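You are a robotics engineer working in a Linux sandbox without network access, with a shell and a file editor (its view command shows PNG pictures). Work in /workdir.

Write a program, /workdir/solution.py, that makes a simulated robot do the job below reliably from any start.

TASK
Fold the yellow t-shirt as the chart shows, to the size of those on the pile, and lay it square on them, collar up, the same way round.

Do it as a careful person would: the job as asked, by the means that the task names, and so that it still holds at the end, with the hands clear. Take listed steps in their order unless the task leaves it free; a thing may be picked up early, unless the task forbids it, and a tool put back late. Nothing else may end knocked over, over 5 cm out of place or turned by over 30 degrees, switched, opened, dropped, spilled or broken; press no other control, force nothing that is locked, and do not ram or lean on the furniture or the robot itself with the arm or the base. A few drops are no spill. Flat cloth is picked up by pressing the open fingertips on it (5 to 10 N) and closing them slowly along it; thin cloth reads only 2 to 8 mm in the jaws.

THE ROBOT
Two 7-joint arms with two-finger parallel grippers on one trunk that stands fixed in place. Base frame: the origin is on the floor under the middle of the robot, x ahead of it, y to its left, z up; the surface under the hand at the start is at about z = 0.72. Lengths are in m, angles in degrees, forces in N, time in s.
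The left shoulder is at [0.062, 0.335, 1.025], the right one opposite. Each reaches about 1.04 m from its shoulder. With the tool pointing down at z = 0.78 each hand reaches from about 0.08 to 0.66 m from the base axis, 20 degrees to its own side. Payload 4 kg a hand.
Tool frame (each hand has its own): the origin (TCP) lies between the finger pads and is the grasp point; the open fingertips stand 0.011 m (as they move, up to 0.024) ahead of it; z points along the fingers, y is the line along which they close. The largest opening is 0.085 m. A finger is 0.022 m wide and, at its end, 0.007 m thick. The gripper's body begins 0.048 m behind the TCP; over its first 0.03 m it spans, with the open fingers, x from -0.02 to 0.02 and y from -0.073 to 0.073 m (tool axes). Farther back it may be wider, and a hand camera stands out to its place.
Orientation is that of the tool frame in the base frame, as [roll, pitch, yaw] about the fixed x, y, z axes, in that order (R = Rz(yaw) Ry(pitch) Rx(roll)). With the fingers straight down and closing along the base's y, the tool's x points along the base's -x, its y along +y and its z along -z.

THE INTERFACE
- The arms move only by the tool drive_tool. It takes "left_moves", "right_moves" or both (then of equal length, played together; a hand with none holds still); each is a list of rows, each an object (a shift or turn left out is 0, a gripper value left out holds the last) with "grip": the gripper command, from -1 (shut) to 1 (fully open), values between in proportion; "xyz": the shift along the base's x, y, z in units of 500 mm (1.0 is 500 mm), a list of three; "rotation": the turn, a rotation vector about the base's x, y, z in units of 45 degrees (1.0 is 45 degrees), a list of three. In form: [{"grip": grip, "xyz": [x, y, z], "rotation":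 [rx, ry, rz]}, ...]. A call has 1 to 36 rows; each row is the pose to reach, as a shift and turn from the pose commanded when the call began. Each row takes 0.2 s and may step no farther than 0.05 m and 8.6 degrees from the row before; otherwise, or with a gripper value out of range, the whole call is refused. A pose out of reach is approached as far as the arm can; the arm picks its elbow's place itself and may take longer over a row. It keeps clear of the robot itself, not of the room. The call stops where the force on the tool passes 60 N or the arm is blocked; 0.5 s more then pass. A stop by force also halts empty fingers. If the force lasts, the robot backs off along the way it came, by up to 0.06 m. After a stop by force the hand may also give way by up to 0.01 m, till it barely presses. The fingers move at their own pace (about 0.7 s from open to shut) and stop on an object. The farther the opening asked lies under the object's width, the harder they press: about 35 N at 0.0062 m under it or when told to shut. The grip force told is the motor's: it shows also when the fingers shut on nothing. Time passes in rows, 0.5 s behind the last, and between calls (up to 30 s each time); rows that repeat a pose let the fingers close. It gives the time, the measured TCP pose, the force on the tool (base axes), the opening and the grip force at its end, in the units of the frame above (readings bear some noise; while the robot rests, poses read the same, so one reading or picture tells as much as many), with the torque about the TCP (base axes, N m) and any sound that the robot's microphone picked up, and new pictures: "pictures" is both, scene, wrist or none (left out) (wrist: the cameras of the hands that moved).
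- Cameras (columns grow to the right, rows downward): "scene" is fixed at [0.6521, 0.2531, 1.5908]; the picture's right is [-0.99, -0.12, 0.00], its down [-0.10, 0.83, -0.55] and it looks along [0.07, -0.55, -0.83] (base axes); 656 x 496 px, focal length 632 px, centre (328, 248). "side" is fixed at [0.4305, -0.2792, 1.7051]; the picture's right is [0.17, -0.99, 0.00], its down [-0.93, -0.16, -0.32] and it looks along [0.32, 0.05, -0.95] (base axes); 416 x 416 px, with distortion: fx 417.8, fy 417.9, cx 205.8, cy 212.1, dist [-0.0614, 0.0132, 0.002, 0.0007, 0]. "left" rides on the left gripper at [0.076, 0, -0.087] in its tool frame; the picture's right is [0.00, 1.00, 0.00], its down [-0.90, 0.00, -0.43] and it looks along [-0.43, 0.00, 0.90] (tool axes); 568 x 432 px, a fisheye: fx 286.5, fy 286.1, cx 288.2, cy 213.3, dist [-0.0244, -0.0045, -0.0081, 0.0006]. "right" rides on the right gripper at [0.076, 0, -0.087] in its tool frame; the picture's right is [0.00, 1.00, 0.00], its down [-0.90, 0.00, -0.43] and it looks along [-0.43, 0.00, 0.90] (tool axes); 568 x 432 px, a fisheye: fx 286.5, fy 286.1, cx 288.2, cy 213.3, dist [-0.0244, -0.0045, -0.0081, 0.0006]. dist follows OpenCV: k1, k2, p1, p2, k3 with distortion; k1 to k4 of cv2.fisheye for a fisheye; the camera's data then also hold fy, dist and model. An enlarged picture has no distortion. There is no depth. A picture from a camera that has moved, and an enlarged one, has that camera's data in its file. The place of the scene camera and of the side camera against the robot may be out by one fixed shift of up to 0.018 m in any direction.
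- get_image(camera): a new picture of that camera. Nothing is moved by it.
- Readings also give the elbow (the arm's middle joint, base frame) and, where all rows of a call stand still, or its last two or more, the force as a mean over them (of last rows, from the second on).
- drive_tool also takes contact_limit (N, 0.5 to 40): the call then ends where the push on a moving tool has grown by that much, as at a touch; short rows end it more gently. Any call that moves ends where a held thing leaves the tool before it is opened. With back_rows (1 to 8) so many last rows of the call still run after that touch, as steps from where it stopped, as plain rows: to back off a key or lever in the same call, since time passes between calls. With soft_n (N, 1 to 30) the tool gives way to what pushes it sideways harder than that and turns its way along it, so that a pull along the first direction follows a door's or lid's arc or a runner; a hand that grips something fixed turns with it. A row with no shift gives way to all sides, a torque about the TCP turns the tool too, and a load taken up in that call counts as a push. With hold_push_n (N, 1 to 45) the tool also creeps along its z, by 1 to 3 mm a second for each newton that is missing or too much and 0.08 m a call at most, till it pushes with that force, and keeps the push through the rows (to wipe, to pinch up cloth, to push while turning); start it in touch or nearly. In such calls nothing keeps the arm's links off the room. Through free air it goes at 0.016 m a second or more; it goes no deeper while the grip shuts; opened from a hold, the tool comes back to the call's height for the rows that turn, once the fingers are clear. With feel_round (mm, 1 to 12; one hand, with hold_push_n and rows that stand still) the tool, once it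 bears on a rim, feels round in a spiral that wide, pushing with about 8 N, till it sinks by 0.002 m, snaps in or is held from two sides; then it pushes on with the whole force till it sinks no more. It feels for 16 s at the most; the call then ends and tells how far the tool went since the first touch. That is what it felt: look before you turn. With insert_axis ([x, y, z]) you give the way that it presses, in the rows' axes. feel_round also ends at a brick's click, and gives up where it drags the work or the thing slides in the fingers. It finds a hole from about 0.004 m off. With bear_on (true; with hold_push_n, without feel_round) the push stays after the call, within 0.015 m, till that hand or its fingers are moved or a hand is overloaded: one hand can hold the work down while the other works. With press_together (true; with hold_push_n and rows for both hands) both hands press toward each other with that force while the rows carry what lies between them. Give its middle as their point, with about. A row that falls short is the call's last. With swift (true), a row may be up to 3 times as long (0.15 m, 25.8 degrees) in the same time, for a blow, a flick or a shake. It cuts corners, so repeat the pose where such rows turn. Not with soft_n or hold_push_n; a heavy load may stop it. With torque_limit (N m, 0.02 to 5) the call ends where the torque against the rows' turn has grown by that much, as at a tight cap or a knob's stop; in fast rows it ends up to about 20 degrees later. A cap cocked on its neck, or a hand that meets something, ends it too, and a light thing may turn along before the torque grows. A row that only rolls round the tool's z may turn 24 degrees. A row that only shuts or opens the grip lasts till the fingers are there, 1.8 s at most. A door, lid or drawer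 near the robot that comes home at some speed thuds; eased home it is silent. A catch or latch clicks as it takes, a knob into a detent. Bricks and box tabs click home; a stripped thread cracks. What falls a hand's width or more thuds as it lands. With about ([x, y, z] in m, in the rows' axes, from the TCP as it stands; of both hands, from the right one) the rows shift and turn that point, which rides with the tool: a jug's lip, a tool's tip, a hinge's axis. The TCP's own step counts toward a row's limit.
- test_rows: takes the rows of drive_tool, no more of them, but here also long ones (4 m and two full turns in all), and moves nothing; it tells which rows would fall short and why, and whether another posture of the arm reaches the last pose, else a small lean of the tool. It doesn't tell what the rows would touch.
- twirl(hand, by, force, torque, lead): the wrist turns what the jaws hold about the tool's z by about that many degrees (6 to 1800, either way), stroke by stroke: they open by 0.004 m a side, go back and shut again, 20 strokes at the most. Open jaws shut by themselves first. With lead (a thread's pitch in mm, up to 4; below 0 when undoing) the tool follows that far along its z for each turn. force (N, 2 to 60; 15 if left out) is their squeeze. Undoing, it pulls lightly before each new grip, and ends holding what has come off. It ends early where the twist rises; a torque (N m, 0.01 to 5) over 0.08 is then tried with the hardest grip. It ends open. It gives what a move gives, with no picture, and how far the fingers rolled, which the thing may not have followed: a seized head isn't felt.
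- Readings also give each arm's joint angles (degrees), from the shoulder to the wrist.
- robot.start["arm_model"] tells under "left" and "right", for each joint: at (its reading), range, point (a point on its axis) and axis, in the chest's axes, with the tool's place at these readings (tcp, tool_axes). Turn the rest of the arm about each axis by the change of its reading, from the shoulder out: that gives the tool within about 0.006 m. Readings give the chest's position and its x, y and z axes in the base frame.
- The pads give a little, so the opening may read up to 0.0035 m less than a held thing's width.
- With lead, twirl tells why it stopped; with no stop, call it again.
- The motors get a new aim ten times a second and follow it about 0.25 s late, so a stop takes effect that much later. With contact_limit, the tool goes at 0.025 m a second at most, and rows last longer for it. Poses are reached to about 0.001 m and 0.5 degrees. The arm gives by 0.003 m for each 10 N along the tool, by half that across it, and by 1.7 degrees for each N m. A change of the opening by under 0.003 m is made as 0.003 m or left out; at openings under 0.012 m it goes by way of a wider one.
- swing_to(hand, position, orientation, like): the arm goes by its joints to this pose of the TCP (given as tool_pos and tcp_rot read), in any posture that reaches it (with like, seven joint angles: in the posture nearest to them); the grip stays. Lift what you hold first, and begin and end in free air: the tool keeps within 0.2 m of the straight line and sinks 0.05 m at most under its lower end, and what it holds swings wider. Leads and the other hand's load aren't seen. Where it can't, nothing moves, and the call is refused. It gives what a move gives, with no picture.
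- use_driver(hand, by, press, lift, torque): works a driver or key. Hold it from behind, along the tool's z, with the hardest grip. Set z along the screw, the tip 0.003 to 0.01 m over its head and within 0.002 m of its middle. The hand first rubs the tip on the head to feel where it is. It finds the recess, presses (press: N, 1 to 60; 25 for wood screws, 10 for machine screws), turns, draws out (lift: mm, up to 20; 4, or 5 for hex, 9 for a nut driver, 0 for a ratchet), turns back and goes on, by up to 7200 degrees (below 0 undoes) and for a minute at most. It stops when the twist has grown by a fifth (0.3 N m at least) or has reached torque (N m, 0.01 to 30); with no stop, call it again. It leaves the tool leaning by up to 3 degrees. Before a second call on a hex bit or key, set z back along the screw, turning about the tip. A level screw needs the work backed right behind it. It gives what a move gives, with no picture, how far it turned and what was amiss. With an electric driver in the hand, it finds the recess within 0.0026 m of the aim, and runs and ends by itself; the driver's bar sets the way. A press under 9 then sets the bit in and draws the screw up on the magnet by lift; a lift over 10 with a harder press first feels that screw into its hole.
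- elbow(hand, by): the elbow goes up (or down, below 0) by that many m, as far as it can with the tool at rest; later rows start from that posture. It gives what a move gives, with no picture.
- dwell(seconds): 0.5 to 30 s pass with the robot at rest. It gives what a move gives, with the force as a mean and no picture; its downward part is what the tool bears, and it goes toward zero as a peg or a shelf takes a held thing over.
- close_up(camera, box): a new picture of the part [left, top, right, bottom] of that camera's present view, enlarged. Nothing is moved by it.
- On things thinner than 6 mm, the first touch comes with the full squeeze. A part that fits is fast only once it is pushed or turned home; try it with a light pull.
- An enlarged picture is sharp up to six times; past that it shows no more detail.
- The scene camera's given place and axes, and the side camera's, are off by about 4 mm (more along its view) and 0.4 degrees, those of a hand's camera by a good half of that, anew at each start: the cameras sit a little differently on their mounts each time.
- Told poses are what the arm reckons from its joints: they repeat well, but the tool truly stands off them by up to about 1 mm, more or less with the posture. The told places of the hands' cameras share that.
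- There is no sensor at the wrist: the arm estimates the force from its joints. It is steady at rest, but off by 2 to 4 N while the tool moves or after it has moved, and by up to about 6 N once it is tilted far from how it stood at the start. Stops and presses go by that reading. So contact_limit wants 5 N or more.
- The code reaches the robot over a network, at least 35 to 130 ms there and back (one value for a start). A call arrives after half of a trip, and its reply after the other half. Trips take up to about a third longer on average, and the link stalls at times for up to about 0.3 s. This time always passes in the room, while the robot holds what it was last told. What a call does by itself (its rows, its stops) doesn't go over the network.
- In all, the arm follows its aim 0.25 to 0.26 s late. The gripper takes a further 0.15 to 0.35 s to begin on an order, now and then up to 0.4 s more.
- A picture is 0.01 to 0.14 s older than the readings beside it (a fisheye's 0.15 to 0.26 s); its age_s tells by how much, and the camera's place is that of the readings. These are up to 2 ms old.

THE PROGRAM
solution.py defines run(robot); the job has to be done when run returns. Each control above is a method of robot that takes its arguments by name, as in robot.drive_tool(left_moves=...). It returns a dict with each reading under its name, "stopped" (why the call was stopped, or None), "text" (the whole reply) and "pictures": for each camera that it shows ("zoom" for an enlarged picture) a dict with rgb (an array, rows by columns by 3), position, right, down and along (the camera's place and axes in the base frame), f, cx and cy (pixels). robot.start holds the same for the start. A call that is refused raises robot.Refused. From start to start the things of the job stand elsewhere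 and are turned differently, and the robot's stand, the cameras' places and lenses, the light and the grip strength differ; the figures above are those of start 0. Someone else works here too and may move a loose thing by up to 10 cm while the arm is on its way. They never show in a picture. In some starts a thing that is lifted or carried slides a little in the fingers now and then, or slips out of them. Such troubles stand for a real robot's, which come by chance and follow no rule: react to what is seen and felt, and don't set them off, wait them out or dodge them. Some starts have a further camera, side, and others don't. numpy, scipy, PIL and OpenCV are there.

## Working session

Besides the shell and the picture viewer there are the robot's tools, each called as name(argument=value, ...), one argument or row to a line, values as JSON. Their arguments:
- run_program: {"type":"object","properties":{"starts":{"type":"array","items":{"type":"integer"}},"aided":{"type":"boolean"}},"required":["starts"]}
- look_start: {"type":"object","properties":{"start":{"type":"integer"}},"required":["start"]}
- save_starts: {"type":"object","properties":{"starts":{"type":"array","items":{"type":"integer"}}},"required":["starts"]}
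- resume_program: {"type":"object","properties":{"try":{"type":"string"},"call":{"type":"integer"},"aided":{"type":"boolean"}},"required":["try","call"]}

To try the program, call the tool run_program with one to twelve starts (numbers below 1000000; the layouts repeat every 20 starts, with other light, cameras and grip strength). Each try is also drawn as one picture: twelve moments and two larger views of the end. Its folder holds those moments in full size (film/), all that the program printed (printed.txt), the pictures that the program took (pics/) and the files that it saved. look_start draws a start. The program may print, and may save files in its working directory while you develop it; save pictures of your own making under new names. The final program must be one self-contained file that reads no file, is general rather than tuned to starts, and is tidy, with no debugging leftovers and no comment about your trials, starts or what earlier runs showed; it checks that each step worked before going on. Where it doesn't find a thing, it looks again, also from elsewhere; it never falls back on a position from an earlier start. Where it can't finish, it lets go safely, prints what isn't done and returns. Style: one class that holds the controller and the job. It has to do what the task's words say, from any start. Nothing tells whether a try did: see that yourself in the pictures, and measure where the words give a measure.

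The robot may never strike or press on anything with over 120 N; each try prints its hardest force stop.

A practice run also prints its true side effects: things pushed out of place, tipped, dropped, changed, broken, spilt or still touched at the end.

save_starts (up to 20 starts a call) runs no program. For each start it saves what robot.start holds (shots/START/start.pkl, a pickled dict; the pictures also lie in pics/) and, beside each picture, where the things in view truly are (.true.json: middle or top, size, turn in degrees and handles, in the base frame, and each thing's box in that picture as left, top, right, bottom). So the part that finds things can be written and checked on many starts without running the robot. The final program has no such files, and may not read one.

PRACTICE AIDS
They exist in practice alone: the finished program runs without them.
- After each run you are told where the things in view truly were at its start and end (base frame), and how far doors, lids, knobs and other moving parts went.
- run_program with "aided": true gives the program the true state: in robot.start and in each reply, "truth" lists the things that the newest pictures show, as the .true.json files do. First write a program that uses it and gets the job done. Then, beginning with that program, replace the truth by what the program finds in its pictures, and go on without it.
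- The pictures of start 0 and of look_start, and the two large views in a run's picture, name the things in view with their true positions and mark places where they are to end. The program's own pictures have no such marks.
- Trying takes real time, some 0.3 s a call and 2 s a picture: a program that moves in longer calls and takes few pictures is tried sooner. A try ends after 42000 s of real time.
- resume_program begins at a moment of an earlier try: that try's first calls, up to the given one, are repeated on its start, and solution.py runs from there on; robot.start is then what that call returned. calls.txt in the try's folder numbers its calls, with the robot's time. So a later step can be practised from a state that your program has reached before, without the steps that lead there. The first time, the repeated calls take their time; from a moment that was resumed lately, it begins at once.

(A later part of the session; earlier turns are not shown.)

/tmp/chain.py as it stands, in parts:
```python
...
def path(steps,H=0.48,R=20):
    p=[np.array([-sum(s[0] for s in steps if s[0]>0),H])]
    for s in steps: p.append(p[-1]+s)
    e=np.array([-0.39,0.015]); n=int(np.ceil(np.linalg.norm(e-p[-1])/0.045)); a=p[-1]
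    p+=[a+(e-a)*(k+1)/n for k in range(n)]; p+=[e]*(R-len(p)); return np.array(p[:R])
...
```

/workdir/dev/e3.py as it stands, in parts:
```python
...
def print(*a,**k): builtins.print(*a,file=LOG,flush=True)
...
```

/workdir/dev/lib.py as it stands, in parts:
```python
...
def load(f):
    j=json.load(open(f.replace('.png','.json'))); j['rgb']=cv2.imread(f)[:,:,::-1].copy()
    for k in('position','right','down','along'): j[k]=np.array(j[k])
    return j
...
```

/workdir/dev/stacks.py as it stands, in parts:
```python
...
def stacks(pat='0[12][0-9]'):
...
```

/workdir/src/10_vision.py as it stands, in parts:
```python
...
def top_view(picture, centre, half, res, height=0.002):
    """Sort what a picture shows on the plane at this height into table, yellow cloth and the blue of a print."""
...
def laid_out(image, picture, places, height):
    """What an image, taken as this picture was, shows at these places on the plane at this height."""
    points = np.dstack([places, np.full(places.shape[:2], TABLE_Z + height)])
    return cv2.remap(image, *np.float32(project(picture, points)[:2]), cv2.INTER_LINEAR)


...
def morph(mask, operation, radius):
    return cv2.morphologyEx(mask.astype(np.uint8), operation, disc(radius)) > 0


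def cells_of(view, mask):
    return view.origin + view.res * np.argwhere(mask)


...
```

```bash
cd /workdir && cat dev/dry.py; ls runs/020_start79 runs/020_start79/pics | head -80; cat runs/020_start79/log.txt | cut -c1-260
```

```text
import sys,glob; sys.path.insert(0,'/workdir/dev')
from stub import *
import dataset as ds
def recorded(run):
    I=[i for i in pickle.load(open('/tmp/items.pkl','rb')) if run+'/' in i['file']]; out={}
    for it in I:
        sh=ds.sight(it)[2]; out[it['tag']]=(ds.local(it['lane'],sh.points),None if sh.ink is None else ds.local(it['lane'],sh.ink))
    return out
REC=recorded(os.environ.get('REC','015_start51'))
def survey_pics(n):
    D=[d for r in('016','015','014','013','011','010','009','008') for k in (n%20,n%20+20,n%20+40) for d in glob.glob(f'/workdir/runs/{r}_start{k}')][0]
    P=sorted(f for f in glob.glob(D+'/pics/*.png') if '000_' not in f and 'zoom' not in f and 'scene' not in f)
    return P[:2] if '008_' in D else P[:4]
def synth(n,g):
    SF=g['ShirtFolder']; place=g['place']; k=[0]; P=[loadpic(f) for f in survey_pics(n)]; mt=SF.map_table; heap=[]
    so=g['sight_of']
    def map_table(self,pics):
        g['sight_of']=lambda v,c:(heap.append(so(v,c)),heap[-1])[1]; ok=mt(self,P); g['sight_of']=so; return ok
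    SF.map_table=map_table
    def mk(pts,ink,middle):
        o=np.asarray(middle)-0.45; m=np.zeros((451,451),bool); ij=np.round((pts-o)/0.002).astype(int).clip(0,450); m[ij[:,0],ij[:,1]]=1; m=g['morph'](m,cv2.MORPH_CLOSE,3)
        return so(g['View'](o,0.002,m|True,~m,m,m&False),m)._replace(ink=ink)
    def box(l,w): return np.stack(np.meshgrid(np.arange(-l/2,l/2,0.001),np.arange(-w/2,w/2,0.001)),-1).reshape(-1,2)
    def shirt_in(self,p,middle,thick):
        k[0]+=1; L=self.lane
        def rec(tag,f=lambda P:P):
            P,ink=REC[tag]; return mk(place(L,*f(P).T),None if ink is None else place(L,*ink),middle)
        if getattr(self,'did','')=='slide' and k[0]==2: k[0]=1; self.did=''; P=heap[-1].points; return mk(P-P.mean(0)+place(L,0.15,0.025),None,middle)
        if k[0]==1: return mk(heap[-1].points,None,middle)
        if k[0]<=4: return rec('HTF'[k[0]-2])
        fr=g['fit_shirt'](rec('F'),L[2])[0]; Q=g['local'](fr,rec('F').points)
        who=sys._getframe(1).f_code.co_name; who=g['caller'](('shirt_in','see_shirt'))
        if who=='fold_side':
            cuts.append(last[0]); keep=np.ones(len(Q),bool)
            for side,ends in cuts: keep&=~((side*Q[:,1]>0.092)&((len(ends)==2)|((Q[:,0]>0.14)==(ends[0][0]>0.2))))
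            return mk(place(fr,*Q[keep].T),None,middle)
        if who=='collar_end': return mk(place(fr,*(Q[np.abs(Q[:,1])<0.092]-(0.17,0)).T),None,middle)
        if who=='fold': return mk(place(fr,*(box(0.217,0.184)+(0.155,0)).T),None,middle)
        return mk(place(self.turning_place(),*box(0.217,0.184).T),None,middle)
    cuts=[]; last=[None]; ps=SF.plan_side
    def plan_side(self,frame,side,lie,ends,bite): o=ps(self,frame,side,lie,ends,bite); last[0]=(side,ends); return o
    SF.plan_side=plan_side
    SF.shirt_in=shirt_in
    SF.find_pile_again=lambda self:self.see_pile(); SF.lies_square=SF.lies_square if os.environ.get('SQ') else lambda *a:True
    seen=[0]
    def see_stack(self):
        self.see_pile(); seen[0]+=1; B=box(.21,.19)[::4] if g['caller'](('see_stack',))=='stack' else box(.01,.01)
        return g["Stack"](mk(place(self.pile,*box(.22,.19).T),self.pile[:2],self.pile[:2]),B,np.full(len(B),.03),None if os.environ.get('SQ') else np.array([.1,0]))
    SF.see_stack=see_stack
    g["MOST_FOLDINGS"]=int(os.environ.get("FOLDINGS",1))
if __name__=='__main__':
  for n in map(int,sys.argv[1:]):
    os.makedirs(f'/tmp/x_start{n}',exist_ok=True); os.chdir(f'/tmp/x_start{n}'); g={}
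    exec(compile(open('/workdir/solution.py').read(),'solution.py','exec'),g); synth(n,g); r=Stub(n,survey_pics(n)[:1]); g['run'](r)
    print(n,'t %.0f emin %.2f gap %.3f at %.0f'%(r.o['clock'],r.emin,r.gap,r.gap_at),r.notes[:2],len(r.notes),[l.strip()[:150] for l in open('log.txt') if 'SETB' in l or 'Error' in l][:3],[l.split('LANE')[1][:52] for l in open('log.txt') if 'LANE' in l][:1],flush=True)
runs/020_start79:
calls.txt
detail
film
film.png
log.txt
notes.pkl
pics
printed.txt
solution.py

runs/020_start79/pics:
000_left.json
000_left.png
000_right.json
000_right.png
000_scene.json
000_scene.png
000_side.json
000_side.png
005_left.json
005_left.png
006_right.json
006_right.png
008_left.json
008_left.png
009_right.json
009_right.png
012_left.json
012_left.png
013_zoom.json
013_zoom.png
025_left.json
025_left.png
026_zoom.json
026_zoom.png
036_left.json
036_left.png
037_zoom.json
037_zoom.png
047_left.json
047_left.png
048_zoom.json
048_zoom.png
057_left.json
057_left.png
058_zoom.json
058_zoom.png
066_left.json
066_left.png
067_zoom.json
067_zoom.png
072_right.json
072_right.png
077_left.json
077_left.png
078_zoom.json
078_zoom.png
086_left.json
086_left.png
087_zoom.json
087_zoom.png
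089_right.json
089_right.png
098_right.json
098_right.png
101_right.json
101_right.png
105_right.json
105_right.png
108_right.json
108_right.png
110_zoom.json
110_zoom.png
121_right.json
121_right.png
124_right.json
124_right.png
127_right.json
127_right.png
 swing 20s t=8 left True (-26,4,-3,97,0,54,-0) 
 swing 19s t=15 right True (40,4,-5,96,0,55,0) 
 survey 3r 3s t=17 L(.609,.562,1.098) F(-1,-1,-4) w85.2 J(-29,11,-7,101,3,23,-2) R(.487,.085,1.097) F(0,1,2) w85.2 J(40,10,-4,102,3,22,-3)
PILE (.609,-.157,4.098) EDGE (.475,.300,.131) LANE (.510,.255,.000) (.068,.097,.136,.029,.044) SHIRT (.653,.205)
 look_from 10r 10s t=22 L(.503,.205,1.051) F(-0,-2,-3) w85.2 J(2,7,-21,101,14,52,-29) R(.593,-.245,1.040) F(1,0,-0) w85.2 J(14,24,8,76,-3,70,3)
TRUTH heap open 0.24 top 0.793 own ['(.158,-.061)', '(.140,.003)', '(.128,.043)', '(.188,-.138)'] neck (.172,.061)
HOLD H lay 0 misses 0 match 0.27 area 0.034
GRIPS r f34 s(13,9) l f-6 s(10,-1)
 approach 13r 53s t=26 R(.707,.102,.752) F(-0,0,0) w39.9 J(34,68,1,42,-0,53,0) L(.652,.324,.752) F(1,-1,-2) w40.5 J(-9,50,-15,86,18,36,-8)
 pinch 9r 116s t=29 R(.708,.104,.726) F(1,2,6) w4.5 J(34,70,0,42,-1,52,1) L(.655,.323,.727) F(0,-2,6) w3.9 J(-8,52,-14,87,19,32,-9)
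 hold_up 14r 101s t=32 L(.760,.361,1.209) F(1,-1,-2) w3.9 J(-34,31,-42,56,5,58,22) R(.760,.149,1.211) F(1,1,2) w4.5 J(48,41,16,41,10,46,-24)
 hold_up 3r 63s t=35 L(.759,.389,1.208) F(1,-5,-2) w3.6 J(-36,32,-43,54,3,60,26) R(.758,.122,1.209) F(0,6,2) w4.5 J(43,38,13,43,8,48,-19)
HALF 0.114 -> 0.125
 lay_down 30r 186s t=42 L(.516,.382,.780) F(1,-0,-1) w27.9 J(-42,39,-32,120,16,12,22) R(.517,.127,.781) F(1,1,0) w27.9 J(66,48,21,93,5,18,-39)
 look_from 10r 9s t=46 L(.547,.257,1.140) F(0,-1,-3) w85.2 J(-20,11,-39,82,15,68,-21) R(.586,-.196,1.041) F(1,1,-0) w85.2 J(21,25,10,75,-4,71,3)
 swing 6s t=48 left True (18,8,8,83,3,67,-11) 
TRUTH H open 0.6 top 0.763 own ['(.254,-.129)', '(.299,.043)', '(.159,.125)', '(.054,-.138)'] neck (.062,.108)
HOLD T lay 1 misses 0 match 0.31 area 0.090
GRIPS r f0 s(10,0) l f-40 s(8,-6)
 approach 12r 24s t=53 R(.543,.112,.753) F(1,2,-1) w39.9 J(53,57,14,67,-5,50,-43) L(.670,.417,.752) F(0,-1,-1) w39.9 J(-14,53,-3,76,-9,45,58)
 pinch 9r 87s t=56 R(.541,.120,.723) F(2,1,3) w3.6 J(53,60,13,67,-6,47,-43) L(.670,.412,.726) F(-0,-2,5) w4.5 J(-14,55,-3,78,-9,41,58)
 hold_up 15r 135s t=60 L(.760,.407,1.209) F(2,-1,-2) w3.9 J(-21,28,-5,54,-25,63,41) R(.760,.103,1.209) F(-0,1,1) w3.6 J(41,39,12,40,5,52,-16)
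 hold_up 2r 78s t=63 L(.761,.444,1.208) F(2,-6,-2) w4.5 J(-25,30,-6,50,-27,67,44) R(.758,.066,1.207) F(1,5,2) w3.6 J(38,37,11,42,3,55,-13)
HALF 0.161 -> 0.181
 lay_down 32r 185s t=70 L(.863,.438,.815) F(1,-2,-4) w27.9 J(-14,60,-1,58,-26,34,52) R(.865,.072,.817) F(0,1,0) w27.6 J(28,65,3,57,3,9,-11)
 look_from 12r 11s t=74 L(.546,.258,1.139) F(2,-1,-3) w85.2 J(26,8,17,84,2,67,-10) R(.584,-.196,1.040) F(1,0,0) w85.2 J(13,25,-3,75,2,70,-1)
TRUTH T open 0.6 top 0.766 own ['(.181,-.108)', '(.193,.188)', '(.404,.189)', '(.454,-.139)'] neck (.339,.053)
HOLD F lay 2 misses 0 match 0.62 area 0.090
GRIPS r f-3 s(28,-2) l f-3 s(10,-1)
 approach 13r 11s t=78 R(.701,.143,.755) F(1,2,1) w40.5 J(49,70,13,42,12,50,-56) L(.718,.443,.752) F(1,0,-2) w40.5 J(-4,57,13,68,-18,47,25)
 pinch 9r 45s t=80 R(.702,.153,.727) F(1,2,4) w3.3 J(50,73,14,41,12,48,-58) L(.720,.433,.725) F(2,0,2) w3.9 J(-4,59,13,69,-20,44,26)
 hold_up 14r 86s t=84 L(.813,.387,1.212) F(2,-2,-4) w3.6 J(-22,27,-6,67,-47,43,41) R(.813,.123,1.213) F(0,2,3) w3.3 J(40,42,10,42,12,38,-42)
 hold_up 1r 52s t=86 L(.814,.410,1.211) F(2,-6,-2) w3.6 J(-24,29,-6,65,-48,45,42) R(.811,.100,1.211) F(1,6,3) w2.7 J(38,39,9,47,11,34,-40)
HALF 0.140 -> 0.147
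 lay_down 31r 136s t=94 L(.507,.434,.784) F(2,-1,-2) w27.6 J(-42,37,-17,119,-43,18,69) R(.508,.078,.783) F(0,2,2) w27.6 J(57,43,11,102,34,14,-83)
 look_from 10r 8s t=98 L(.546,.257,1.139) F(-1,-2,-2) w84.9 J(8,8,-4,84,6,67,-13) R(.584,-.197,1.040) F(-0,1,0) w85.2 J(1,26,-22,74,11,71,-8)
TRUTH F open 0.93 top 0.757 own ['(.027,-.160)', '(.006,.138)', '(.349,.204)', '(.325,-.157)'] neck (.436,.010)
FIT True (.002,-.010) 4 err 0.0058 hem 0.014
EDGES -1 ['(157,159,158,158,157,157,156,197,209,171,116)', '(158,158,159,159,160,158,189,207,194,174,94)'] (.027,.159,.337,.194) hem 0.014
GRIPS l f4 s(30,2) r f4 s(30,2)
 approach 14r 24s t=102 L(.860,.077,.755) F(-0,0,-2) w39.9 J(24,71,4,42,15,41,-36) R(.550,.087,.755) F(1,2,1) w40.5 J(56,51,7,91,44,24,-87)
 pinch 10r 62s t=105 L(.861,.089,.730) F(-1,-3,2) w2.4 J(23,72,4,44,15,37,-36) R(.550,.107,.728) F(0,0,6) w2.7 J(58,55,8,88,44,23,-89)
 fold_side 8r 68s t=108 R(.542,.202,.733) F(0,0,1) w2.7 J(59,61,2,70,40,37,-85) L(.850,.237,.737) F(1,-0,-2) w2.4 J(10,64,2,62,15,26,-26)
 fold_side 6r 39s t=110 L(.848,.266,.783) F(0,-0,-3) w50.1 J(7,60,-1,63,15,28,-22) R(.541,.230,.780) F(-0,2,2) w49.5 J(59,60,-1,63,37,45,-80)
 look_from 12r 14s t=114 L(.547,.255,1.140) F(1,-1,-2) w84.9 J(2,8,-11,83,7,67,-14) R(.582,-.194,1.039) F(0,1,1) w85.2 J(1,26,-22,75,11,71,-8)
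TRUTH side open 0.74 top 0.762 own ['(.022,-.047)', '(.006,.137)', '(.349,.204)', '(.314,-.040)'] neck (.435,.010)
EDGES -1 ['(157,157,156,157,157,157,156,196,209,171,112)', '(86,90,95,97,98,100,101,103,108,102,82)'] () hem 0.014
EDGES 1 ['(155,155,154,154,155,154,151,190,203,171,120)', '(87,92,97,100,100,103,104,105,112,106,95)'] (.039,.155,.352,.208) hem 0.019
GRIPS r f20 s(47,17) l f4 s(20,1)
 approach 18r 27s t=119 R(.531,.401,.758) F(1,2,1) w39.9 J(73,76,10,43,49,39,-87) L(.844,.477,.753) F(-0,-1,-3) w39.6 J(-14,69,-6,42,3,49,7)
 pinch 10r 45s t=122 R(.535,.388,.730) F(-0,2,5) w2.7 J(73,77,12,47,52,35,-93) L(.847,.461,.727) F(-1,3,1) w2.1 J(-12,70,-5,44,3,46,5)
 fold_side 8r 48s t=124 R(.543,.284,.736) F(1,2,2) w2.7 J(82,70,32,77,66,12,-121) L(.858,.266,.740) F(-0,-1,-1) w2.1 J(5,69,-1,44,4,46,-11)
 fold_side 6r 30s t=126 L(.860,.239,.787) F(1,-0,-2) w50.1 J(8,67,0,41,4,51,-13) R(.545,.256,.781) F(1,2,1) w49.5 J(84,64,36,84,68,8,-121)
 look_from 13r 17s t=129 L(.546,.255,1.140) F(1,0,-2) w85.2 J(8,8,-4,83,6,67,-13) R(.582,-.194,1.040) F(1,-0,0) w85.2 J(-3,27,-29,75,15,71,-11)
TRUTH side open 0.55 top 0.762 own ['(.019,-.049)', '(.021,.023)', '(.364,.013)', '(.314,-.045)'] neck (.435,.009)
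EDGES 1 ['(77,81,86,87,90,94,95,94,96,97,96)', '(91,94,98,100,100,103,104,107,114,110,89)'] () hem 0.014
STRIP (.730,.256,4.097) (.417,.196) over (5,10,13,4)
GRIPS r f94 s(2,26) l f94 s(5,-14)
 approach 16r 10s t=134 R(.530,.173,.756) F(0,0,1) w52.5 J(17,64,-43,75,33,34,35) L(.520,.309,.754) F(2,-1,-2) w52.5 J(-5,41,4,109,-33,32,-58)
 pinch 11r 49s t=137 R(.553,.176,.727) F(-1,1,5) w3.6 J(17,68,-44,71,35,34,37) L(.544,.311,.725) F(-0,-1,5) w2.7 J(-6,45,3,105,-34,30,-57)
 fold_hem 15r 118s t=141 L(.525,.309,.871) F(2,-2,-2) w2.7 J(-3,38,10,85,-23,72,-72) R(.536,.173,.872) F(0,0,1) w3.6 J(15,55,-48,71,28,46,37)
COLLAR (-.001,-.005)
 fold_hem 6r 80s t=143 L(.676,.317,.755) F(0,-0,-2) w2.7 J(-5,66,8,48,-24,80,-78) R(.684,.180,.756) F(1,0,1) w3.6 J(20,77,-47,39,31,53,53)
 fold_hem 6r 41s t=145 R(.711,.182,.806) F(1,0,0) w50.4 J(18,75,-49,36,30,53,56) L(.703,.319,.803) F(1,-2,-2) w49.5 J(-5,65,9,42,-25,84,-80)
 look_from 14r 17s t=148 L(.547,.254,1.141) F(1,-0,-2) w85.2 J(7,8,-5,83,6,67,-14) R(.583,-.196,1.039) F(2,2,1) w85.2 J(-4,28,-31,74,16,72,-12)
TRUTH hem open 0.32 top 0.77 own ['(.214,-.053)', '(.202,.037)', '(.194,-.002)', '(.144,-.056)'] neck (.265,-.004)
PACKET (.656,.248,4.097) (.229,.198) over (2,9,11,2)
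 approach 10r 6s t=151 L(.657,.248,.778) F(-1,-0,-2) w85.2 J(2,55,-12,69,12,57,37) R(.585,-.202,1.040) F(2,1,0) w85.2 J(-5,28,-31,74,16,72,-12)
 slide 2r 58s t=154 L(.658,.247,.731) F(1,-1,1) w85.2 J(2,59,-12,70,13,52,36)
 slide 27r 196s t=160 L(.652,.145,.727) F(0,-3,8) w86.7 J(31,62,30,67,-32,58,-123)
 slide 2r 23s t=161 L(.649,.145,.770) F(0,-1,-3) w85.2 J(32,59,32,66,-30,62,-124)
  !! ['(.652,.145,.777)'] stopped in row 2 (left hand): the held thing left the tool; the commanded pose is now the measured one | left joints allow a turn about the tool's z of: [350.0, -60.0] stopped in row 2 (left hand): the held thing left the tool; the co
 look_from 18r 15s t=166 L(.500,.145,1.050) F(0,-2,-2) w85.2 J(41,9,13,99,11,53,-34) R(.599,-.305,1.040) F(0,1,1) w85.2 J(-13,27,-26,74,14,72,-10)
TRUTH yaw open 0.32 top 0.761 own ['(.084,-.056)', '(.083,-.147)', '(.095,-.107)', '(.149,-.056)'] neck (.028,-.095)
PACKET (.651,.145,176.500) (.230,.201) over (2,8,12,2)
 look_from 5r 5s t=168 R(.526,-.183,1.059) F(2,0,1) w85.2 J(-12,9,-34,100,9,48,-8) L(.598,.276,1.040) F(-0,-1,-2) w85.2 J(13,24,11,76,-6,70,4)
PILE2 (.613,-.155,3.608)
TRANSFER l (.031,.081) h0.016 f-87 s(-8,-27) r (.039,-.071) h0.016 f-87 s(-11,13)
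GRIPS r f-94 s(6,14) l f-94 s(4,-26)
 approach 18r 16s t=173 R(.565,.081,.757) F(0,0,1) w85.2 J(33,54,-5,76,-6,36,-124) L(.575,.225,.759) F(1,-1,-2) w85.2 J(-19,52,-24,96,-14,34,109)
 pinch 12r 107s t=176 R(.606,.077,.725) F(2,0,5) w25.5 J(31,59,-4,70,-7,38,-121) L(.613,.222,.730) F(-2,-1,7) w7.2 J(-18,56,-23,88,-13,37,108)
 turn_over 25r 249s t=183 L(.466,-.091,.959) F(2,-2,-2) w6.9 J(22,29,-18,89,-15,45,56) R(.484,-.244,.958) F(1,1,0) w8.1 J(-9,23,-12,93,-11,68,-81)
 turn_over 12r 132s t=186 L(.639,-.070,.783) F(1,-2,1) w6.9 J(16,65,-18,51,-13,60,67) R(.656,-.223,.782) F(0,0,1) w8.1 J(0,63,-7,48,-6,80,-86)
 turn_over 8r 108s t=188 L(.702,-.056,.834) F(1,-1,-1) w27.6 J(14,68,-18,35,-13,71,68) R(.721,-.223,.830) F(1,0,0) w27.9 J(1,63,-6,40,-7,80,-86)
 look_from 15r 43s t=193 R(.503,-.095,.999) F(1,2,0) w85.2 J(9,14,-28,105,22,40,-31) L(.599,.363,1.039) F(-1,-1,-1) w84.9 J(5,24,13,76,-6,70,5)
DETAIL 9
 look_from 5r 7s t=195 R(.433,-.212,.997) F(2,0,1) w85.2 J(-6,-6,-20,130,-9,22,10) L(.593,.242,1.040) F(1,-1,-2) w84.9 J(14,24,8,76,-4,70,3)
DETAIL 10
 look_from 5r 7s t=198 R(.557,-.267,.999) F(1,1,1) w85.2 J(-8,13,-14,105,-4,38,16) L(.582,.193,1.040) F(0,-1,-2) w84.9 J(18,24,6,76,-3,70,2)
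DETAIL 11
 look_from 4r 8s t=200 R(.530,-.182,1.058) F(1,2,0) w85.2 J(4,8,-16,99,4,48,-3) L(.597,.277,1.039) F(1,-0,-2) w84.9 J(11,24,9,76,-4,70,4)
DETAIL 12
OVER (-2,6,-6,15) True 7987 H (19,45,47) edges (-8,-5,4,-10,-7,-41,1,7) neck (93,13) smooth True square [False, False, True] 53 min
TRUTH end open 0.27 top 0.82 own ['(.174,-.353)', '(.178,-.442)', '(.151,-.402)', '(.083,-.356)'] neck (.192,-.395)
STACK end centre (-.006,.003) corners ['(.072,.095)', '(-.102,.087)', '(-.097,-.096)', '(.100,-.092)'] neck (.090,.009) {'top_z': 0.82, 'lies_open': 0.27} [('(.008,.001)', -1), ('(.021,-.005)', -3)]
< truncated lines 231-298 >
...62 own ['(.106,-.164)', '(.119,.145)', '(.449,.218)', '(.395,-.225)'] neck (.343,-.001)
HOLD F lay 3 misses 0 match 0.73 area 0.108
GRIPS r f-3 s(10,-1) l f-3 s(10,-1)
 approach 12r 11s t=370 R(.626,.098,.751) F(1,1,1) w40.5 J(51,66,32,50,-25,61,-31) L(.642,.400,.752) F(1,0,-2) w40.5 J(-5,48,5,88,-10,34,19)
 pinch 9r 58s t=373 R(.628,.107,.724) F(1,1,4) w2.7 J(51,69,31,48,-26,60,-32) L(.644,.392,.724) F(0,-1,2) w2.7 J(-5,51,4,89,-11,31,19)
 hold_up 14r 125s t=377 L(.813,.391,1.213) F(2,-1,-4) w2.4 J(-29,29,-18,66,-38,40,36) R(.813,.119,1.214) F(1,2,1) w2.7 J(49,44,39,42,-22,40,-26)
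 hold_up 1r 44s t=379 L(.813,.410,1.211) F(2,-5,-2) w2.7 J(-31,30,-19,65,-39,42,38) R(.813,.100,1.211) F(1,4,1) w2.7 J(48,42,37,47,-22,37,-23)
HALF 0.143 -> 0.147
 lay_down 31r 130s t=386 L(.507,.432,.784) F(2,-0,-4) w27.6 J(-48,39,-26,119,-28,15,55) R(.509,.078,.785) F(1,0,0) w27.6 J(66,44,25,103,-8,11,-44)
 look_from 10r 7s t=389 L(.546,.256,1.141) F(1,-1,-4) w85.2 J(-1,8,-15,82,8,68,-15) R(.584,-.194,1.041) F(2,1,1) w84.9 J(24,25,15,75,-7,71,5)
TRUTH F open 0.93 top 0.755 own ['(.016,-.153)', '(.013,.157)', '(.339,.183)', '(.316,-.172)'] neck (.437,.003)
FIT False (.011,.007) -3 err 0.0084 hem 0.005
HOLD T lay 4 misses 0 match 1.05 area 0.140
GRIPS r f23 s(41,17) l f-17 s(25,-8)
 approach 14r 13s t=394 R(.885,.077,.759) F(1,1,2) w40.5 J(31,75,12,41,-14,20,1) L(.867,.455,.755) F(0,-0,-2) w40.5 J(-19,71,-18,41,4,46,32)
 pinch 9r 43s t=397 R(.883,.082,.729) F(2,2,4) w3.3 J(31,78,12,40,-14,19,0) L(.868,.449,.729) F(2,-2,1) w4.5 J(-19,73,-18,42,4,43,32)
 hold_up 14r 94s t=401 L(.760,.431,1.209) F(2,-2,-4) w3.9 J(-34,31,-29,51,-9,63,35) R(.760,.079,1.209) F(2,2,1) w3.3 J(45,38,25,41,-5,54,-11)
 hold_up 1r 44s t=403 L(.760,.453,1.207) F(1,-6,-3) w4.5 J(-36,33,-29,48,-10,65,37) R(.758,.055,1.207) F(2,5,1) w3.6 J(42,36,23,42,-7,55,-8)
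HALF 0.184 -> 0.191
 lay_down 32r 132s t=410 L(.864,.450,.815) F(0,-2,-4) w27.9 J(-22,61,-16,57,-5,33,41) R(.865,.061,.816) F(0,2,-0) w28.5 J(32,65,10,57,-7,11,-5)
 look_from 12r 13s t=414 L(.547,.258,1.140) F(1,-1,-3) w85.2 J(8,8,-4,83,6,68,-13) R(.584,-.197,1.040) F(2,0,1) w85.2 J(20,25,10,75,-4,71,4)
TRUTH T open 0.89 top 0.756 own ['(.069,-.157)', '(.075,.154)', '(.413,.222)', '(.381,-.211)'] neck (.468,.001)
FIT False (.033,-.001) -0 err 0.0061 hem 0.041
HOLD F lay 5 misses 0 match 0.86 area 0.134
GRIPS r f-1 s(10,-0) l f-1 s(10,-0)
 approach 12r 9s t=418 R(.593,.102,.751) F(1,1,1) w39.9 J(48,61,14,58,-6,55,-40) L(.600,.409,.751) F(-1,0,-3) w40.5 J(-10,44,-1,98,-1,28,11)
 pinch 9r 42s t=421 R(.591,.113,.723) F(2,2,3) w3.3 J(49,64,14,57,-7,52,-41) L(.601,.397,.725) F(1,-1,3) w3.3 J(-10,47,-2,98,-1,25,11)
 hold_up 15r 76s t=424 L(.813,.389,1.214) F(2,-1,-4) w2.7 J(-34,30,-28,66,-30,38,31) R(.813,.120,1.213) F(1,2,1) w3.3 J(43,42,19,41,1,39,-36)
 hold_up 1r 58s t=426 L(.813,.411,1.212) F(2,-6,-4) w3.3 J(-36,32,-29,64,-30,41,33) R(.811,.099,1.210) F(1,5,2) w3.3 J(41,40,17,47,0,35,-33)
HALF 0.143 -> 0.148
 lay_down 31r 135s t=434 L(.507,.434,.784) F(0,0,-3) w27.9 J(-51,40,-30,119,-16,14,44) R(.508,.075,.784) F(2,2,-1) w27.9 J(63,44,19,103,15,11,-66)
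 look_from 10r 7s t=436 L(.546,.257,1.141) F(1,-1,-3) w84.9 J(-6,9,-21,83,10,68,-17) R(.584,-.197,1.042) F(1,1,-0) w85.2 J(12,24,-4,75,2,70,-1)
TRUTH F open 0.91 top 0.747 own ['(.013,-.137)', '(.019,.161)', '(.338,.172)', '(.315,-.183)'] neck (.432,-.017)
FIT True (.003,.009) -4 err 0.0065 hem 0.011
EDGES -1 ['(159,155,155,156,157,158,187,212,209,174,94)', '(144,154,156,157,157,158,176,203,203,177,92)'] (.036,.154,.356,.197) hem 0.011
GRIPS l f-4 s(30,-2) r f-4 s(44,-3)
 approach 14r 11s t=440 L(.854,.045,.755) F(2,0,-2) w39.9 J(20,71,-12,42,31,42,-36) R(.539,.108,.758) F(1,1,2) w40.5 J(81,60,34,91,38,22,-106)
 pinch 10r 46s t=443 L(.856,.057,.730) F(0,-2,1) w3.3 J(19,72,-11,45,31,37,-36) R(.540,.126,.729) F(1,1,5) w1.5 J(81,64,33,88,37,21,-107)
 fold_side 8r 88s t=446 R(.545,.211,.737) F(2,2,1) w1.5 J(78,68,26,69,34,36,-101) L(.865,.213,.738) F(1,-1,-2) w3.3 J(2,67,-16,58,32,28,-24)
 fold_side 6r 51s t=448 L(.868,.241,.782) F(1,-3,-2) w50.1 J(-1,64,-19,57,30,32,-20) R(.547,.239,.782) F(2,3,2) w50.4 J(76,67,23,62,32,44,-95)
 look_from 12r 9s t=452 L(.546,.255,1.140) F(1,-1,-4) w85.2 J(-13,10,-29,82,11,68,-18) R(.582,-.196,1.041) F(1,0,1) w85.2 J(10,24,-6,75,3,70,-2)
TRUTH side open 0.73 top 0.756 own ['(.021,-.041)', '(.020,.160)', '(.338,.172)', '(.326,-.054)'] neck (.431,-.019)
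EDGES -1 ['(157,154,155,156,157,158,189,214,211,176,96)', '(86,93,97,96,96,95,92,91,90,89,86)'] () hem 0.010
EDGES 1 ['(159,157,154,153,152,151,152,201,201,183,101)', '(81,92,97,97,100,101,100,101,102,103,102)'] (.035,.158,.358,.199) hem 0.017
GRIPS r f22 s(50,21) l f-2 s(24,-1)
 approach 18r 13s t=458 R(.538,.413,.759) F(1,1,1) w39.6 J(80,79,30,44,32,30,-83) L(.869,.447,.753) F(1,-1,-3) w39.6 J(-17,71,-22,42,21,46,3)
 pinch 10r 43s t=460 R(.546,.400,.731) F(1,2,5) w2.7 J(80,81,32,47,32,26,-87) L(.872,.431,.728) F(1,-0,1) w2.4 J(-16,73,-23,43,23,43,1)
 fold_side 8r 54s t=463 R(.543,.291,.737) F(1,2,2) w2.7 J(91,77,50,79,31,2,-98) L(.865,.255,.742) F(1,-0,-3) w2.4 J(1,69,-15,48,23,42,-16)
 fold_side 6r 52s t=465 L(.864,.228,.786) F(-1,-1,-2) w50.4 J(3,67,-17,45,25,47,-18) R(.543,.263,.781) F(1,2,2) w50.4 J(92,72,52,87,32,-2,-96)
 look_from 13r 15s t=469 L(.547,.256,1.141) F(0,-1,-2) w84.9 J(-8,9,-23,83,9,67,-16) R(.584,-.195,1.040) F(2,0,1) w85.2 J(1,26,-21,75,11,71,-8)
TRUTH side open 0.51 top 0.757 own ['(.019,-.039)', '(.025,.016)', '(.334,.008)', '(.325,-.054)'] neck (.431,-.019)
EDGES 1 ['(71,73,74,75,78,79,80,77,79,79,77)', '(81,92,95,97,98,99,100,101,102,103,102)'] () hem 0.013
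STRIP (.730,.243,-1.862) (.418,.177) over (3,3,10,3)
GRIPS r f88 s(5,26) l f88 s(4,-14)
 approach 15r 16s t=475 R(.525,.190,.757) F(2,1,1) w54.3 J(23,61,-36,76,27,29,30) L(.529,.314,.755) F(1,-0,-3) w54.9 J(-14,42,-9,105,-15,32,-67)
 pinch 11r 63s t=477 R(.548,.190,.727) F(1,3,3) w4.5 J(22,65,-35,73,28,29,33) L(.553,.313,.726) F(-1,1,6) w4.8 J(-14,47,-9,101,-16,31,-67)
 fold_hem 15r 98s t=481 L(.528,.312,.866) F(0,-1,-3) w4.5 J(-11,39,-6,84,-10,68,-77) R(.525,.188,.867) F(1,0,-0) w4.5 J(20,52,-40,75,23,39,32)
COLLAR (-.004,.007)
 fold_hem 6r 83s t=484 L(.667,.312,.754) F(1,-2,-1) w4.5 J(-7,64,-4,52,-11,75,-79) R(.665,.188,.755) F(1,1,1) w4.5 J(21,74,-40,44,23,48,48)
 fold_hem 6r 59s t=486 R(.693,.187,.802) F(3,0,2) w50.1 J(22,72,-39,38,23,53,49) L(.695,.312,.802) F(1,-1,-1) w50.4 J(-7,66,-3,38,-11,86,-81)
 look_from 13r 11s t=490 L(.546,.255,1.140) F(0,-1,-3) w85.2 J(-6,9,-22,82,10,68,-17) R(.583,-.194,1.038) F(0,0,1) w85.2 J(1,26,-22,75,11,71,-8)
TRUTH hem open 0.29 top 0.765 own ['(.212,-.047)', '(.200,.014)', '(.163,.023)', '(.156,-.040)'] neck (.260,-.003)
PACKET (.653,.255,.638) (.232,.178) over (2,4,12,2)
 approach 10r 10s t=494 L(.652,.254,.778) F(-0,0,-2) w85.2 J(-6,57,-27,70,26,59,28) R(.583,-.195,1.040) F(1,1,0) w85.2 J(1,26,-22,75,11,71,-8)
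 slide 2r 59s t=497 L(.653,.254,.732) F(-0,-0,0) w85.2 J(-5,60,-25,71,27,54,28)
 slide 28r 212s t=503 L(.652,.145,.726) F(0,0,8) w87.9 J(27,61,20,67,-22,55,-132)
 slide 2r 28s t=504 L(.648,.146,.768) F(-2,0,-4) w85.2 J(27,57,21,67,-21,59,-133)
  !! ['(.652,.145,.776)'] stopped in row 2 (left hand): the held thing left the tool; the commanded pose is now the measured one | left joints allow a turn about the tool's z of: [350.0, -60.0] stopped in row 2 (left hand): the held thing left the tool; the co
 look_from 18r 13s t=509 L(.499,.145,1.050) F(0,-0,-5) w85.2 J(29,9,-1,98,14,54,-37) R(.600,-.305,1.039) F(1,2,0) w85.2 J(-8,26,-18,74,8,71,-6)
TRUTH yaw open 0.28 top 0.766 own ['(.069,-.064)', '(.087,-.113)', '(.124,-.129)', '(.123,-.072)'] neck (.030,-.104)
PACKET (.648,.143,173.500) (.228,.174) over (4,3,10,2)
 look_from 5r 7s t=511 R(.526,-.183,1.059) F(2,0,1) w85.2 J(-4,8,-25,100,6,47,-5) L(.597,.274,1.040) F(0,-1,-4) w85.2 J(5,24,-1,75,0,70,-1)
PILE2 (.613,-.155,3.488)
TRANSFER l (.032,.062) h0.016 f-87 s(-8,-27) r (.038,-.056) h0.016 f-87 s(-11,13)
GRIPS r f-96 s(7,13) l f-96 s(2,-26)
 approach 18r 37s t=517 R(.558,.100,.756) F(2,1,2) w85.2 J(39,54,3,76,-14,36,-124) L(.571,.209,.758) F(0,-0,-3) w85.2 J(-23,55,-33,95,0,34,98)
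 pinch 12r 173s t=522 R(.601,.094,.729) F(3,1,8) w7.2 J(35,59,1,69,-12,39,-123) L(.613,.203,.730) F(3,0,7) w7.5 J(-21,59,-33,86,2,37,98)
 turn_over 25r 190s t=528 L(.469,-.111,.960) F(1,-2,-2) w7.5 J(19,32,-29,86,-4,45,46) R(.482,-.228,.959) F(1,2,0) w6.3 J(-1,22,-4,94,-14,67,-81)
 turn_over 12r 112s t=531 L(.642,-.092,.784) F(0,-2,-0) w7.5 J(15,68,-27,48,-2,61,60) R(.655,-.207,.782) F(0,1,2) w6.3 J(4,63,-2,48,-11,80,-86)
 turn_over 8r 65s t=533 L(.704,-.077,.834) F(2,-1,-2) w27.6 J(13,68,-28,38,-2,64,63) R(.719,-.208,.831) F(1,1,-0) w27.6 J(4,62,-1,40,-11,80,-86)
 look_from 15r 19s t=537 R(.504,-.095,1.000) F(1,1,1) w85.2 J(16,13,-19,105,19,39,-28) L(.598,.364,1.041) F(-0,-1,-2) w85.2 J(-3,24,1,75,-1,70,1)
DETAIL 31
 look_from 5r 6s t=539 R(.433,-.211,.997) F(2,2,2) w85.2 J(9,-6,-8,131,-2,22,3) L(.593,.241,1.040) F(0,-1,-3) w85.2 J(7,25,-3,75,2,71,-1)
DETAIL 32
 look_from 5r 6s t=542 R(.558,-.266,1.000) F(2,2,1) w85.2 J(3,12,0,106,-10,38,21) L(.582,.191,1.040) F(-0,0,-3) w85.2 J(11,25,-5,75,2,70,-2)
DETAIL 33
 look_from 4r 6s t=544 R(.531,-.181,1.059) F(2,1,1) w85.2 J(16,8,-1,100,0,47,-0) L(.597,.276,1.041) F(-0,-1,-3) w85.2 J(4,24,-2,75,1,70,-1)
DETAIL 34
OVER (8,-2,-15,-4) True 7457 H (21,31,33) edges (-3,-1,-12,-27,-11,-11,-14,-17) neck (88,14) smooth False square [False, False, False] 134 min
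TRUTH end open 0.25 top 0.803 own ['(.167,-.360)', '(.160,-.408)', '(.120,-.431)', '(.109,-.372)'] neck (.190,-.397)
STACK end centre (-.015,.004) corners ['(.082,.087)', '(-.112,.085)', '(-.097,-.092)', '(.091,-.074)'] neck (.087,.008) {'top_z': 0.803, 'lies_open': 0.25} [('(.008,.001)', 0), ('(.021,-.004)', -2)]
 approach 9r 7s t=549 R(.686,-.189,.822) F(1,2,0) w50.1 J(12,48,1,72,-2,50,2) L(.595,.260,1.040) F(1,-0,-2) w85.2 J(6,24,-3,75,1,70,-0)
 lay_across 3r 45s t=552 R(.687,-.189,.771) F(1,2,3) w50.4 J(12,52,1,74,-2,44,2)
 lay_across 7r 250s t=560 R(.686,-.189,.771) F(2,2,2) w5.7 J(12,52,0,74,-2,44,2)
 lay_across 36r 240s t=568 R(.669,.278,.997) F(1,1,0) w5.7 J(45,51,-2,46,4,41,-3) L(.448,.704,1.040) F(1,0,-3) w85.2 J(-33,24,17,76,-8,71,7)
 lay_across 13r 132s t=572 R(.669,.067,.805) F(2,1,-1) w50.4 J(32,61,-2,48,2,60,1) L(.448,.704,1.040) F(0,-0,-3) w85.2 J(-33,24,17,76,-8,71,7)
 look_from 10r 17s t=574 R(.502,-.095,.998) F(1,1,0) w85.2 J(37,12,6,106,7,37,-18) L(.599,.362,1.039) F(-0,-1,-3) w85.2 J(-2,24,2,75,-1,70,1)
 look_from 5r 7s t=577 R(.431,-.212,.995) F(2,2,1) w85.2 J(30,-6,12,131,5,22,-5) L(.592,.242,1.040) F(1,-2,-3) w85.2 J(8,24,-3,75,1,70,-0)
 look_from 5r 7s t=579 R(.556,-.267,.997) F(0,2,1) w85.2 J(25,13,26,107,-20,39,31) L(.582,.191,1.039) F(0,-1,-2) w85.2 J(12,24,-5,75,2,70,-1)
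 look_from 4r 7s t=582 R(.530,-.182,1.057) F(2,1,1) w85.2 J(40,8,25,101,-6,47,6) L(.597,.276,1.040) F(2,-0,-2) w85.2 J(5,24,-1,75,1,70,0)
OVER (-10,-8,-15,-8) True 0 146 min
TRUTH cleared open 0.31 top 0.783 own ['(.078,.116)', '(.124,.063)', '(.153,-.151)', '(.172,.044)'] neck (.169,-.139)
STACK cleared centre (.031,.347) corners ['(.015,.537)', '(.005,.538)', '(.020,.195)', '(.111,.213)'] neck (.082,.266) {'top_z': 0.783, 'lies_open': 0.31} [('(.008,.001)', 0), ('(.021,-.004)', -2)]
 swing 7s t=585 left True (-28,4,-5,96,0,55,0) 
 swing 7s t=587 right True (40,4,-4,96,1,54,-0) 
 survey 3r 5s t=589 L(.610,.563,1.096) F(-0,-2,-5) w85.2 J(-26,11,-4,101,3,23,-3) R(.487,.086,1.097) F(2,0,1) w85.2 J(40,11,-4,101,1,23,-1)
PILE (.609,-.157,3.783) EDGE (.475,.270,.198) LANE (.510,.255,.000) (.068,.097,.136,.029,.044) SHIRT (.631,.197)
 look_from 10r 15s t=594 L(.481,.198,1.050) F(1,1,-4) w85.2 J(5,5,-20,104,14,52,-32) R(.594,-.251,1.041) F(2,1,0) w85.2 J(12,24,6,75,-3,71,2)
TRUTH heap open 0.31 top 0.783 own ['(.078,.116)', '(.124,.063)', '(.153,-.151)', '(.172,.044)'] neck (.169,-.139)
HOLD N lay 0 misses 0 match 0.18 area 0.043
GRIPS r f37 s(8,6) l f-3 s(10,-1)
 approach 12r 19s t=598 R(.688,.055,.752) F(0,1,-0) w40.8 J(30,66,-2,45,0,58,6) L(.595,.371,.751) F(-1,-0,-2) w40.5 J(-14,45,-13,99,18,28,-7)
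 pinch 9r 77s t=601 R(.686,.059,.726) F(1,2,6) w4.5 J(30,69,-2,45,0,57,6) L(.597,.365,.725) F(-1,-2,3) w2.1 J(-13,48,-12,100,18,24,-8)
 hold_up 14r 123s t=605 L(.760,.409,1.210) F(2,-4,-4) w2.1 J(-38,32,-43,53,4,61,27) R(.759,.102,1.210) F(2,3,1) w4.5 J(40,39,10,39,6,53,-17)
 hold_up 2r 81s t=608 L(.760,.465,1.208) F(1,-3,-5) w2.1 J(-41,36,-44,47,2,65,32) R(.759,.045,1.207) F(2,3,1) w4.5 J(35,36,8,42,5,56,-12)
HALF 0.161 -> 0.210
 lay_down 31r 168s t=615 L(.484,.465,.782) F(2,-1,-3) w27.9 J(-64,44,-42,118,13,17,42) R(.485,.045,.781) F(1,1,0) w28.5 J(65,41,23,111,2,6,-33)
 look_from 10r 20s t=618 L(.547,.255,1.141) F(-1,-1,-3) w85.2 J(-25,12,-46,82,16,69,-22) R(.582,-.196,1.041) F(1,1,0) w85.2 J(22,24,12,75,-6,71,5)
 swing 7s t=621 left True (17,8,6,83,3,68,-11) 
TRUTH N open 0.54 top 0.79 own ['(.031,.208)', '(.241,.013)', '(.085,-.224)', '(.220,-.073)'] neck (.035,-.234)
HOLD N lay 1 misses 0 match 0.43 area 0.077
GRIPS r f27 s(5,3) l f-13 s(10,-2)
 approach 12r 25s t=626 R(.590,.005,.752) F(1,-0,0) w40.5 J(36,54,7,73,-7,48,-1) L(.542,.453,.752) F(0,-1,-3) w40.5 J(-17,41,2,106,-16,25,46)
 pinch 9r 101s t=628 R(.590,.010,.726) F(2,2,6) w2.1 J(36,56,7,73,-7,44,-2) L(.544,.450,.724) F(2,-1,4) w2.7 J(-17,44,1,107,-17,21,46)
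 hold_up 15r 164s t=633 L(.760,.460,1.209) F(1,-2,-4) w2.7 J(-26,31,-6,49,-27,67,45) R(.760,.050,1.209) F(1,2,0) w2.1 J(39,36,17,41,-2,57,-9)
 hold_up 1r 35s t=634 L(.760,.465,1.207) F(1,-2,-3) w2.7 J(-27,31,-6,48,-28,67,46) R(.759,.045,1.208) F(1,2,1) w2.1 J(39,36,17,43,-2,56,-9)
HALF 0.222 -> 0.210
 lay_down 31r 228s t=641 L(.484,.465,.782) F(1,-0,-3) w27.6 J(-53,38,-24,119,-32,19,85) R(.485,.044,.780) F(2,1,-1) w27.9 J(65,42,23,111,-6,5,-25)
 look_from 10r 8s t=644 L(.546,.255,1.140) F(-0,-2,-3) w84.9 J(25,8,17,84,2,67,-10) R(.583,-.195,1.039) F(2,1,1) w85.2 J(27,25,21,75,-11,72,8)
TRUTH N open 0.42 top 0.762 own ['(.022,.226)', '(.243,.042)', '(.018,-.194)', '(.237,-.052)'] neck (.029,-.174)
HOLD N lay 2 misses 0 match 0.41 area 0.061
GRIPS r f31 s(9,5) l f-9 s(10,-2)
 approach 12r 14s t=647 R(.620,.043,.750) F(2,-0,0) w40.5 J(40,58,13,67,-14,47,6) L(.540,.473,.751) F(-0,-0,-2) w39.9 J(-14,41,10,106,-26,27,52)
 pinch 9r 54s t=650 R(.619,.048,.726) F(1,2,6) w3.3 J(40,60,12,67,-15,45,6) L(.542,.468,.725) F(2,-2,3) w3.3 J(-14,44,8,106,-27,23,52)
 hold_up 15r 86s t=653 L(.760,.460,1.209) F(2,-1,-3) w3.3 J(-23,31,2,48,-32,69,46) R(.760,.050,1.210) F(2,1,0) w3.3 J(41,37,24,40,-9,57,-6)
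 hold_up 1r 23s t=654 L(.760,.465,1.207) F(2,-2,-2) w3.3 J(-23,31,2,48,-32,69,47) R(.760,.045,1.208) F(2,1,0) w3.3 J(41,36,24,42,-9,56,-6)
HALF 0.215 -> 0.210
 lay_down 31r 156s t=662 L(.485,.465,.783) F(0,-1,-3) w27.9 J(-48,37,-16,119,-43,21,95) R(.485,.045,.780) F(1,2,0) w27.9 J(67,42,25,111,-18,5,-14)
TIMEUP
```

```bash
cd /workdir && cat > /tmp/tb.py <<'E'
import sys; sys.path.insert(0,'/workdir/dev')
from stacks import *
def table_bias(pics,pile):
    view=top_view(pics[-1],pile[:2],0.24,0.002,0)
    places=cells_of(view,np.ones_like(view.seen)).reshape(*view.seen.shape,2)
    m=morph(np.all([top_view(p,pile[:2],0.24,0.002,0).table for p in pics],0),cv2.MORPH_ERODE,8)
    B=lambda i,s:cv2.GaussianBlur(i,(0,0),s)
    G=[s-B(s,4) for s in map(shade_of,pics)]; H=np.arange(-0.02,0.021,0.001); A=[]
    for h in H:
        seen=[laid_out(g,p,places,h) for p,g in zip(pics,G)]
        seen=[g/np.sqrt(B(g**2,2)+1e-5) for g in seen]
        A.append(np.mean([a*b for a,b in itertools.combinations(seen,2)],0)[m].mean())
    return H[np.argmax(A)],max(A),min(A),m.sum()
if __name__=='__main__':
  for s in stacks('0[12][0-9]'):
    if s['name']<'019': continue
    pics=[load(f) for f in s['pics']]; b=table_bias(pics,s['pile']); h=s['heights']; hh=h[h>0.052]-.041
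    print('%-10s bias %.0f A %.2f %.2f n %d | top %.0f H'%(s['name'],b[0]*1000,*b[1:],1000*(s['top']-.761)),np.round(1000*np.percentile(hh,[50,99.5,100])),flush=True)
E
python3 /tmp/tb.py
```

```text
019_167:0  bias 8 A 0.14 0.07 n 21812 | top 48 H [33. 43. 51.]
019_62:0   bias -2 A 0.17 0.07 n 24114 | top 51 H [31. 51. 51.]
019_62:1   bias -2 A 0.14 0.06 n 23971 | top 43 H [27. 43. 43.]
019_62:2   bias 0 A 0.17 0.07 n 23891 | top 43 H [27. 43. 45.]
019_65:0   bias 3 A 0.26 0.14 n 19031 | top 66 H [31. 57. 61.]
019_65:1   bias 1 A 0.26 0.14 n 18265 | top 32 H [25. 33. 33.]
019_65:2   bias 4 A 0.27 0.13 n 18253 | top 31 H [25. 33. 37.]
019_66:0   bias -3 A 0.12 0.08 n 19898 | top 37 H [23. 35. 37.]
019_66:1   bias 2 A 0.12 0.07 n 18925 | top 45 H [29. 43. 43.]
019_66:2   bias -1 A 0.12 0.07 n 18768 | top 43 H [27. 41. 41.]
019_71:0   bias 7 A 0.18 0.07 n 21610 | top 39 H [29. 43. 43.]
019_71:1   bias 6 A 0.16 0.06 n 21861 | top 34 H [29. 35. 35.]
019_71:2   bias 5 A 0.17 0.07 n 21990 | top 34 H [27. 35. 35.]
019_74:0   bias -1 A 0.10 0.06 n 21899 | top 45 H [27. 43. 71.]
019_74:1   bias 0 A 0.11 0.07 n 20440 | top 52 H [25. 47. 71.]
019_74:2   bias -2 A 0.12 0.07 n 19291 | top 58 H [31. 53. 73.]
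019_78:0   bias 0 A 0.19 0.11 n 17864 | top 34 H [25. 35. 35.]
019_78:1   bias 1 A 0.21 0.12 n 17845 | top 34 H [25. 37. 37.]
019_78:2   bias 0 A 0.19 0.12 n 17989 | top 33 H [25. 35. 35.]
019_89:0   bias -7 A 0.10 0.08 n 20859 | top 47 H [21. 31. 35.]
019_89:1   bias -4 A 0.09 0.07 n 20401 | top 35 H [23. 33. 33.]
019_89:2   bias 20 A 0.10 0.06 n 20372 | top 35 H [21. 33. 33.]
020_103:0  bias -2 A 0.23 0.14 n 19631 | top 57 H [27. 49. 55.]
020_103:1  bias -1 A 0.24 0.14 n 19420 | top 39 H [21. 35. 37.]
020_68:0   bias 0 A 0.19 0.12 n 21111 | top 41 H [29. 39. 61.]
020_68:1   bias 0 A 0.20 0.13 n 21263 | top 35 H [25. 35. 59.]
020_70:0   bias 4 A 0.12 0.06 n 23180 | top 46 H [33. 41. 43.]
020_70:1   bias 3 A 0.12 0.06 n 23201 | top 32 H [31. 35. 37.]
020_72:0   bias 3 A 0.21 0.12 n 19412 | top 36 H [29. 35. 37.]
020_75:0   bias -9 A 0.11 0.06 n 17918 | top 50 H [31. 43. 43.]
020_75:1   bias -13 A 0.11 0.06 n 17239 | top 45 H [25. 41. 51.]
020_75:2   bias -12 A 0.11 0.06 n 17405 | top 44 H [23. 39. 39.]
020_75:3   bias -9 A 0.12 0.08 n 17614 | top 38 H [23. 35. 37.]
020_79:0   bias -7 A 0.15 0.08 n 20958 | top 59 H [19. 45. 47.]
020_79:1   bias -8 A 0.17 0.08 n 20459 | top 34 H [17. 25. 25.]
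020_79:2   bias -7 A 0.15 0.08 n 23362 | top 42 H [21. 31. 33.]
020_94:0   bias -2 A 0.15 0.09 n 20628 | top 47 H [23. 35. 41.]
020_97:0   bias 1 A 0.08 0.05 n 16937 | top 54 H [23. 41. 45.]
020_97:1   bias -4 A 0.09 0.05 n 17142 | top 50 H [21. 43. 45.]
```

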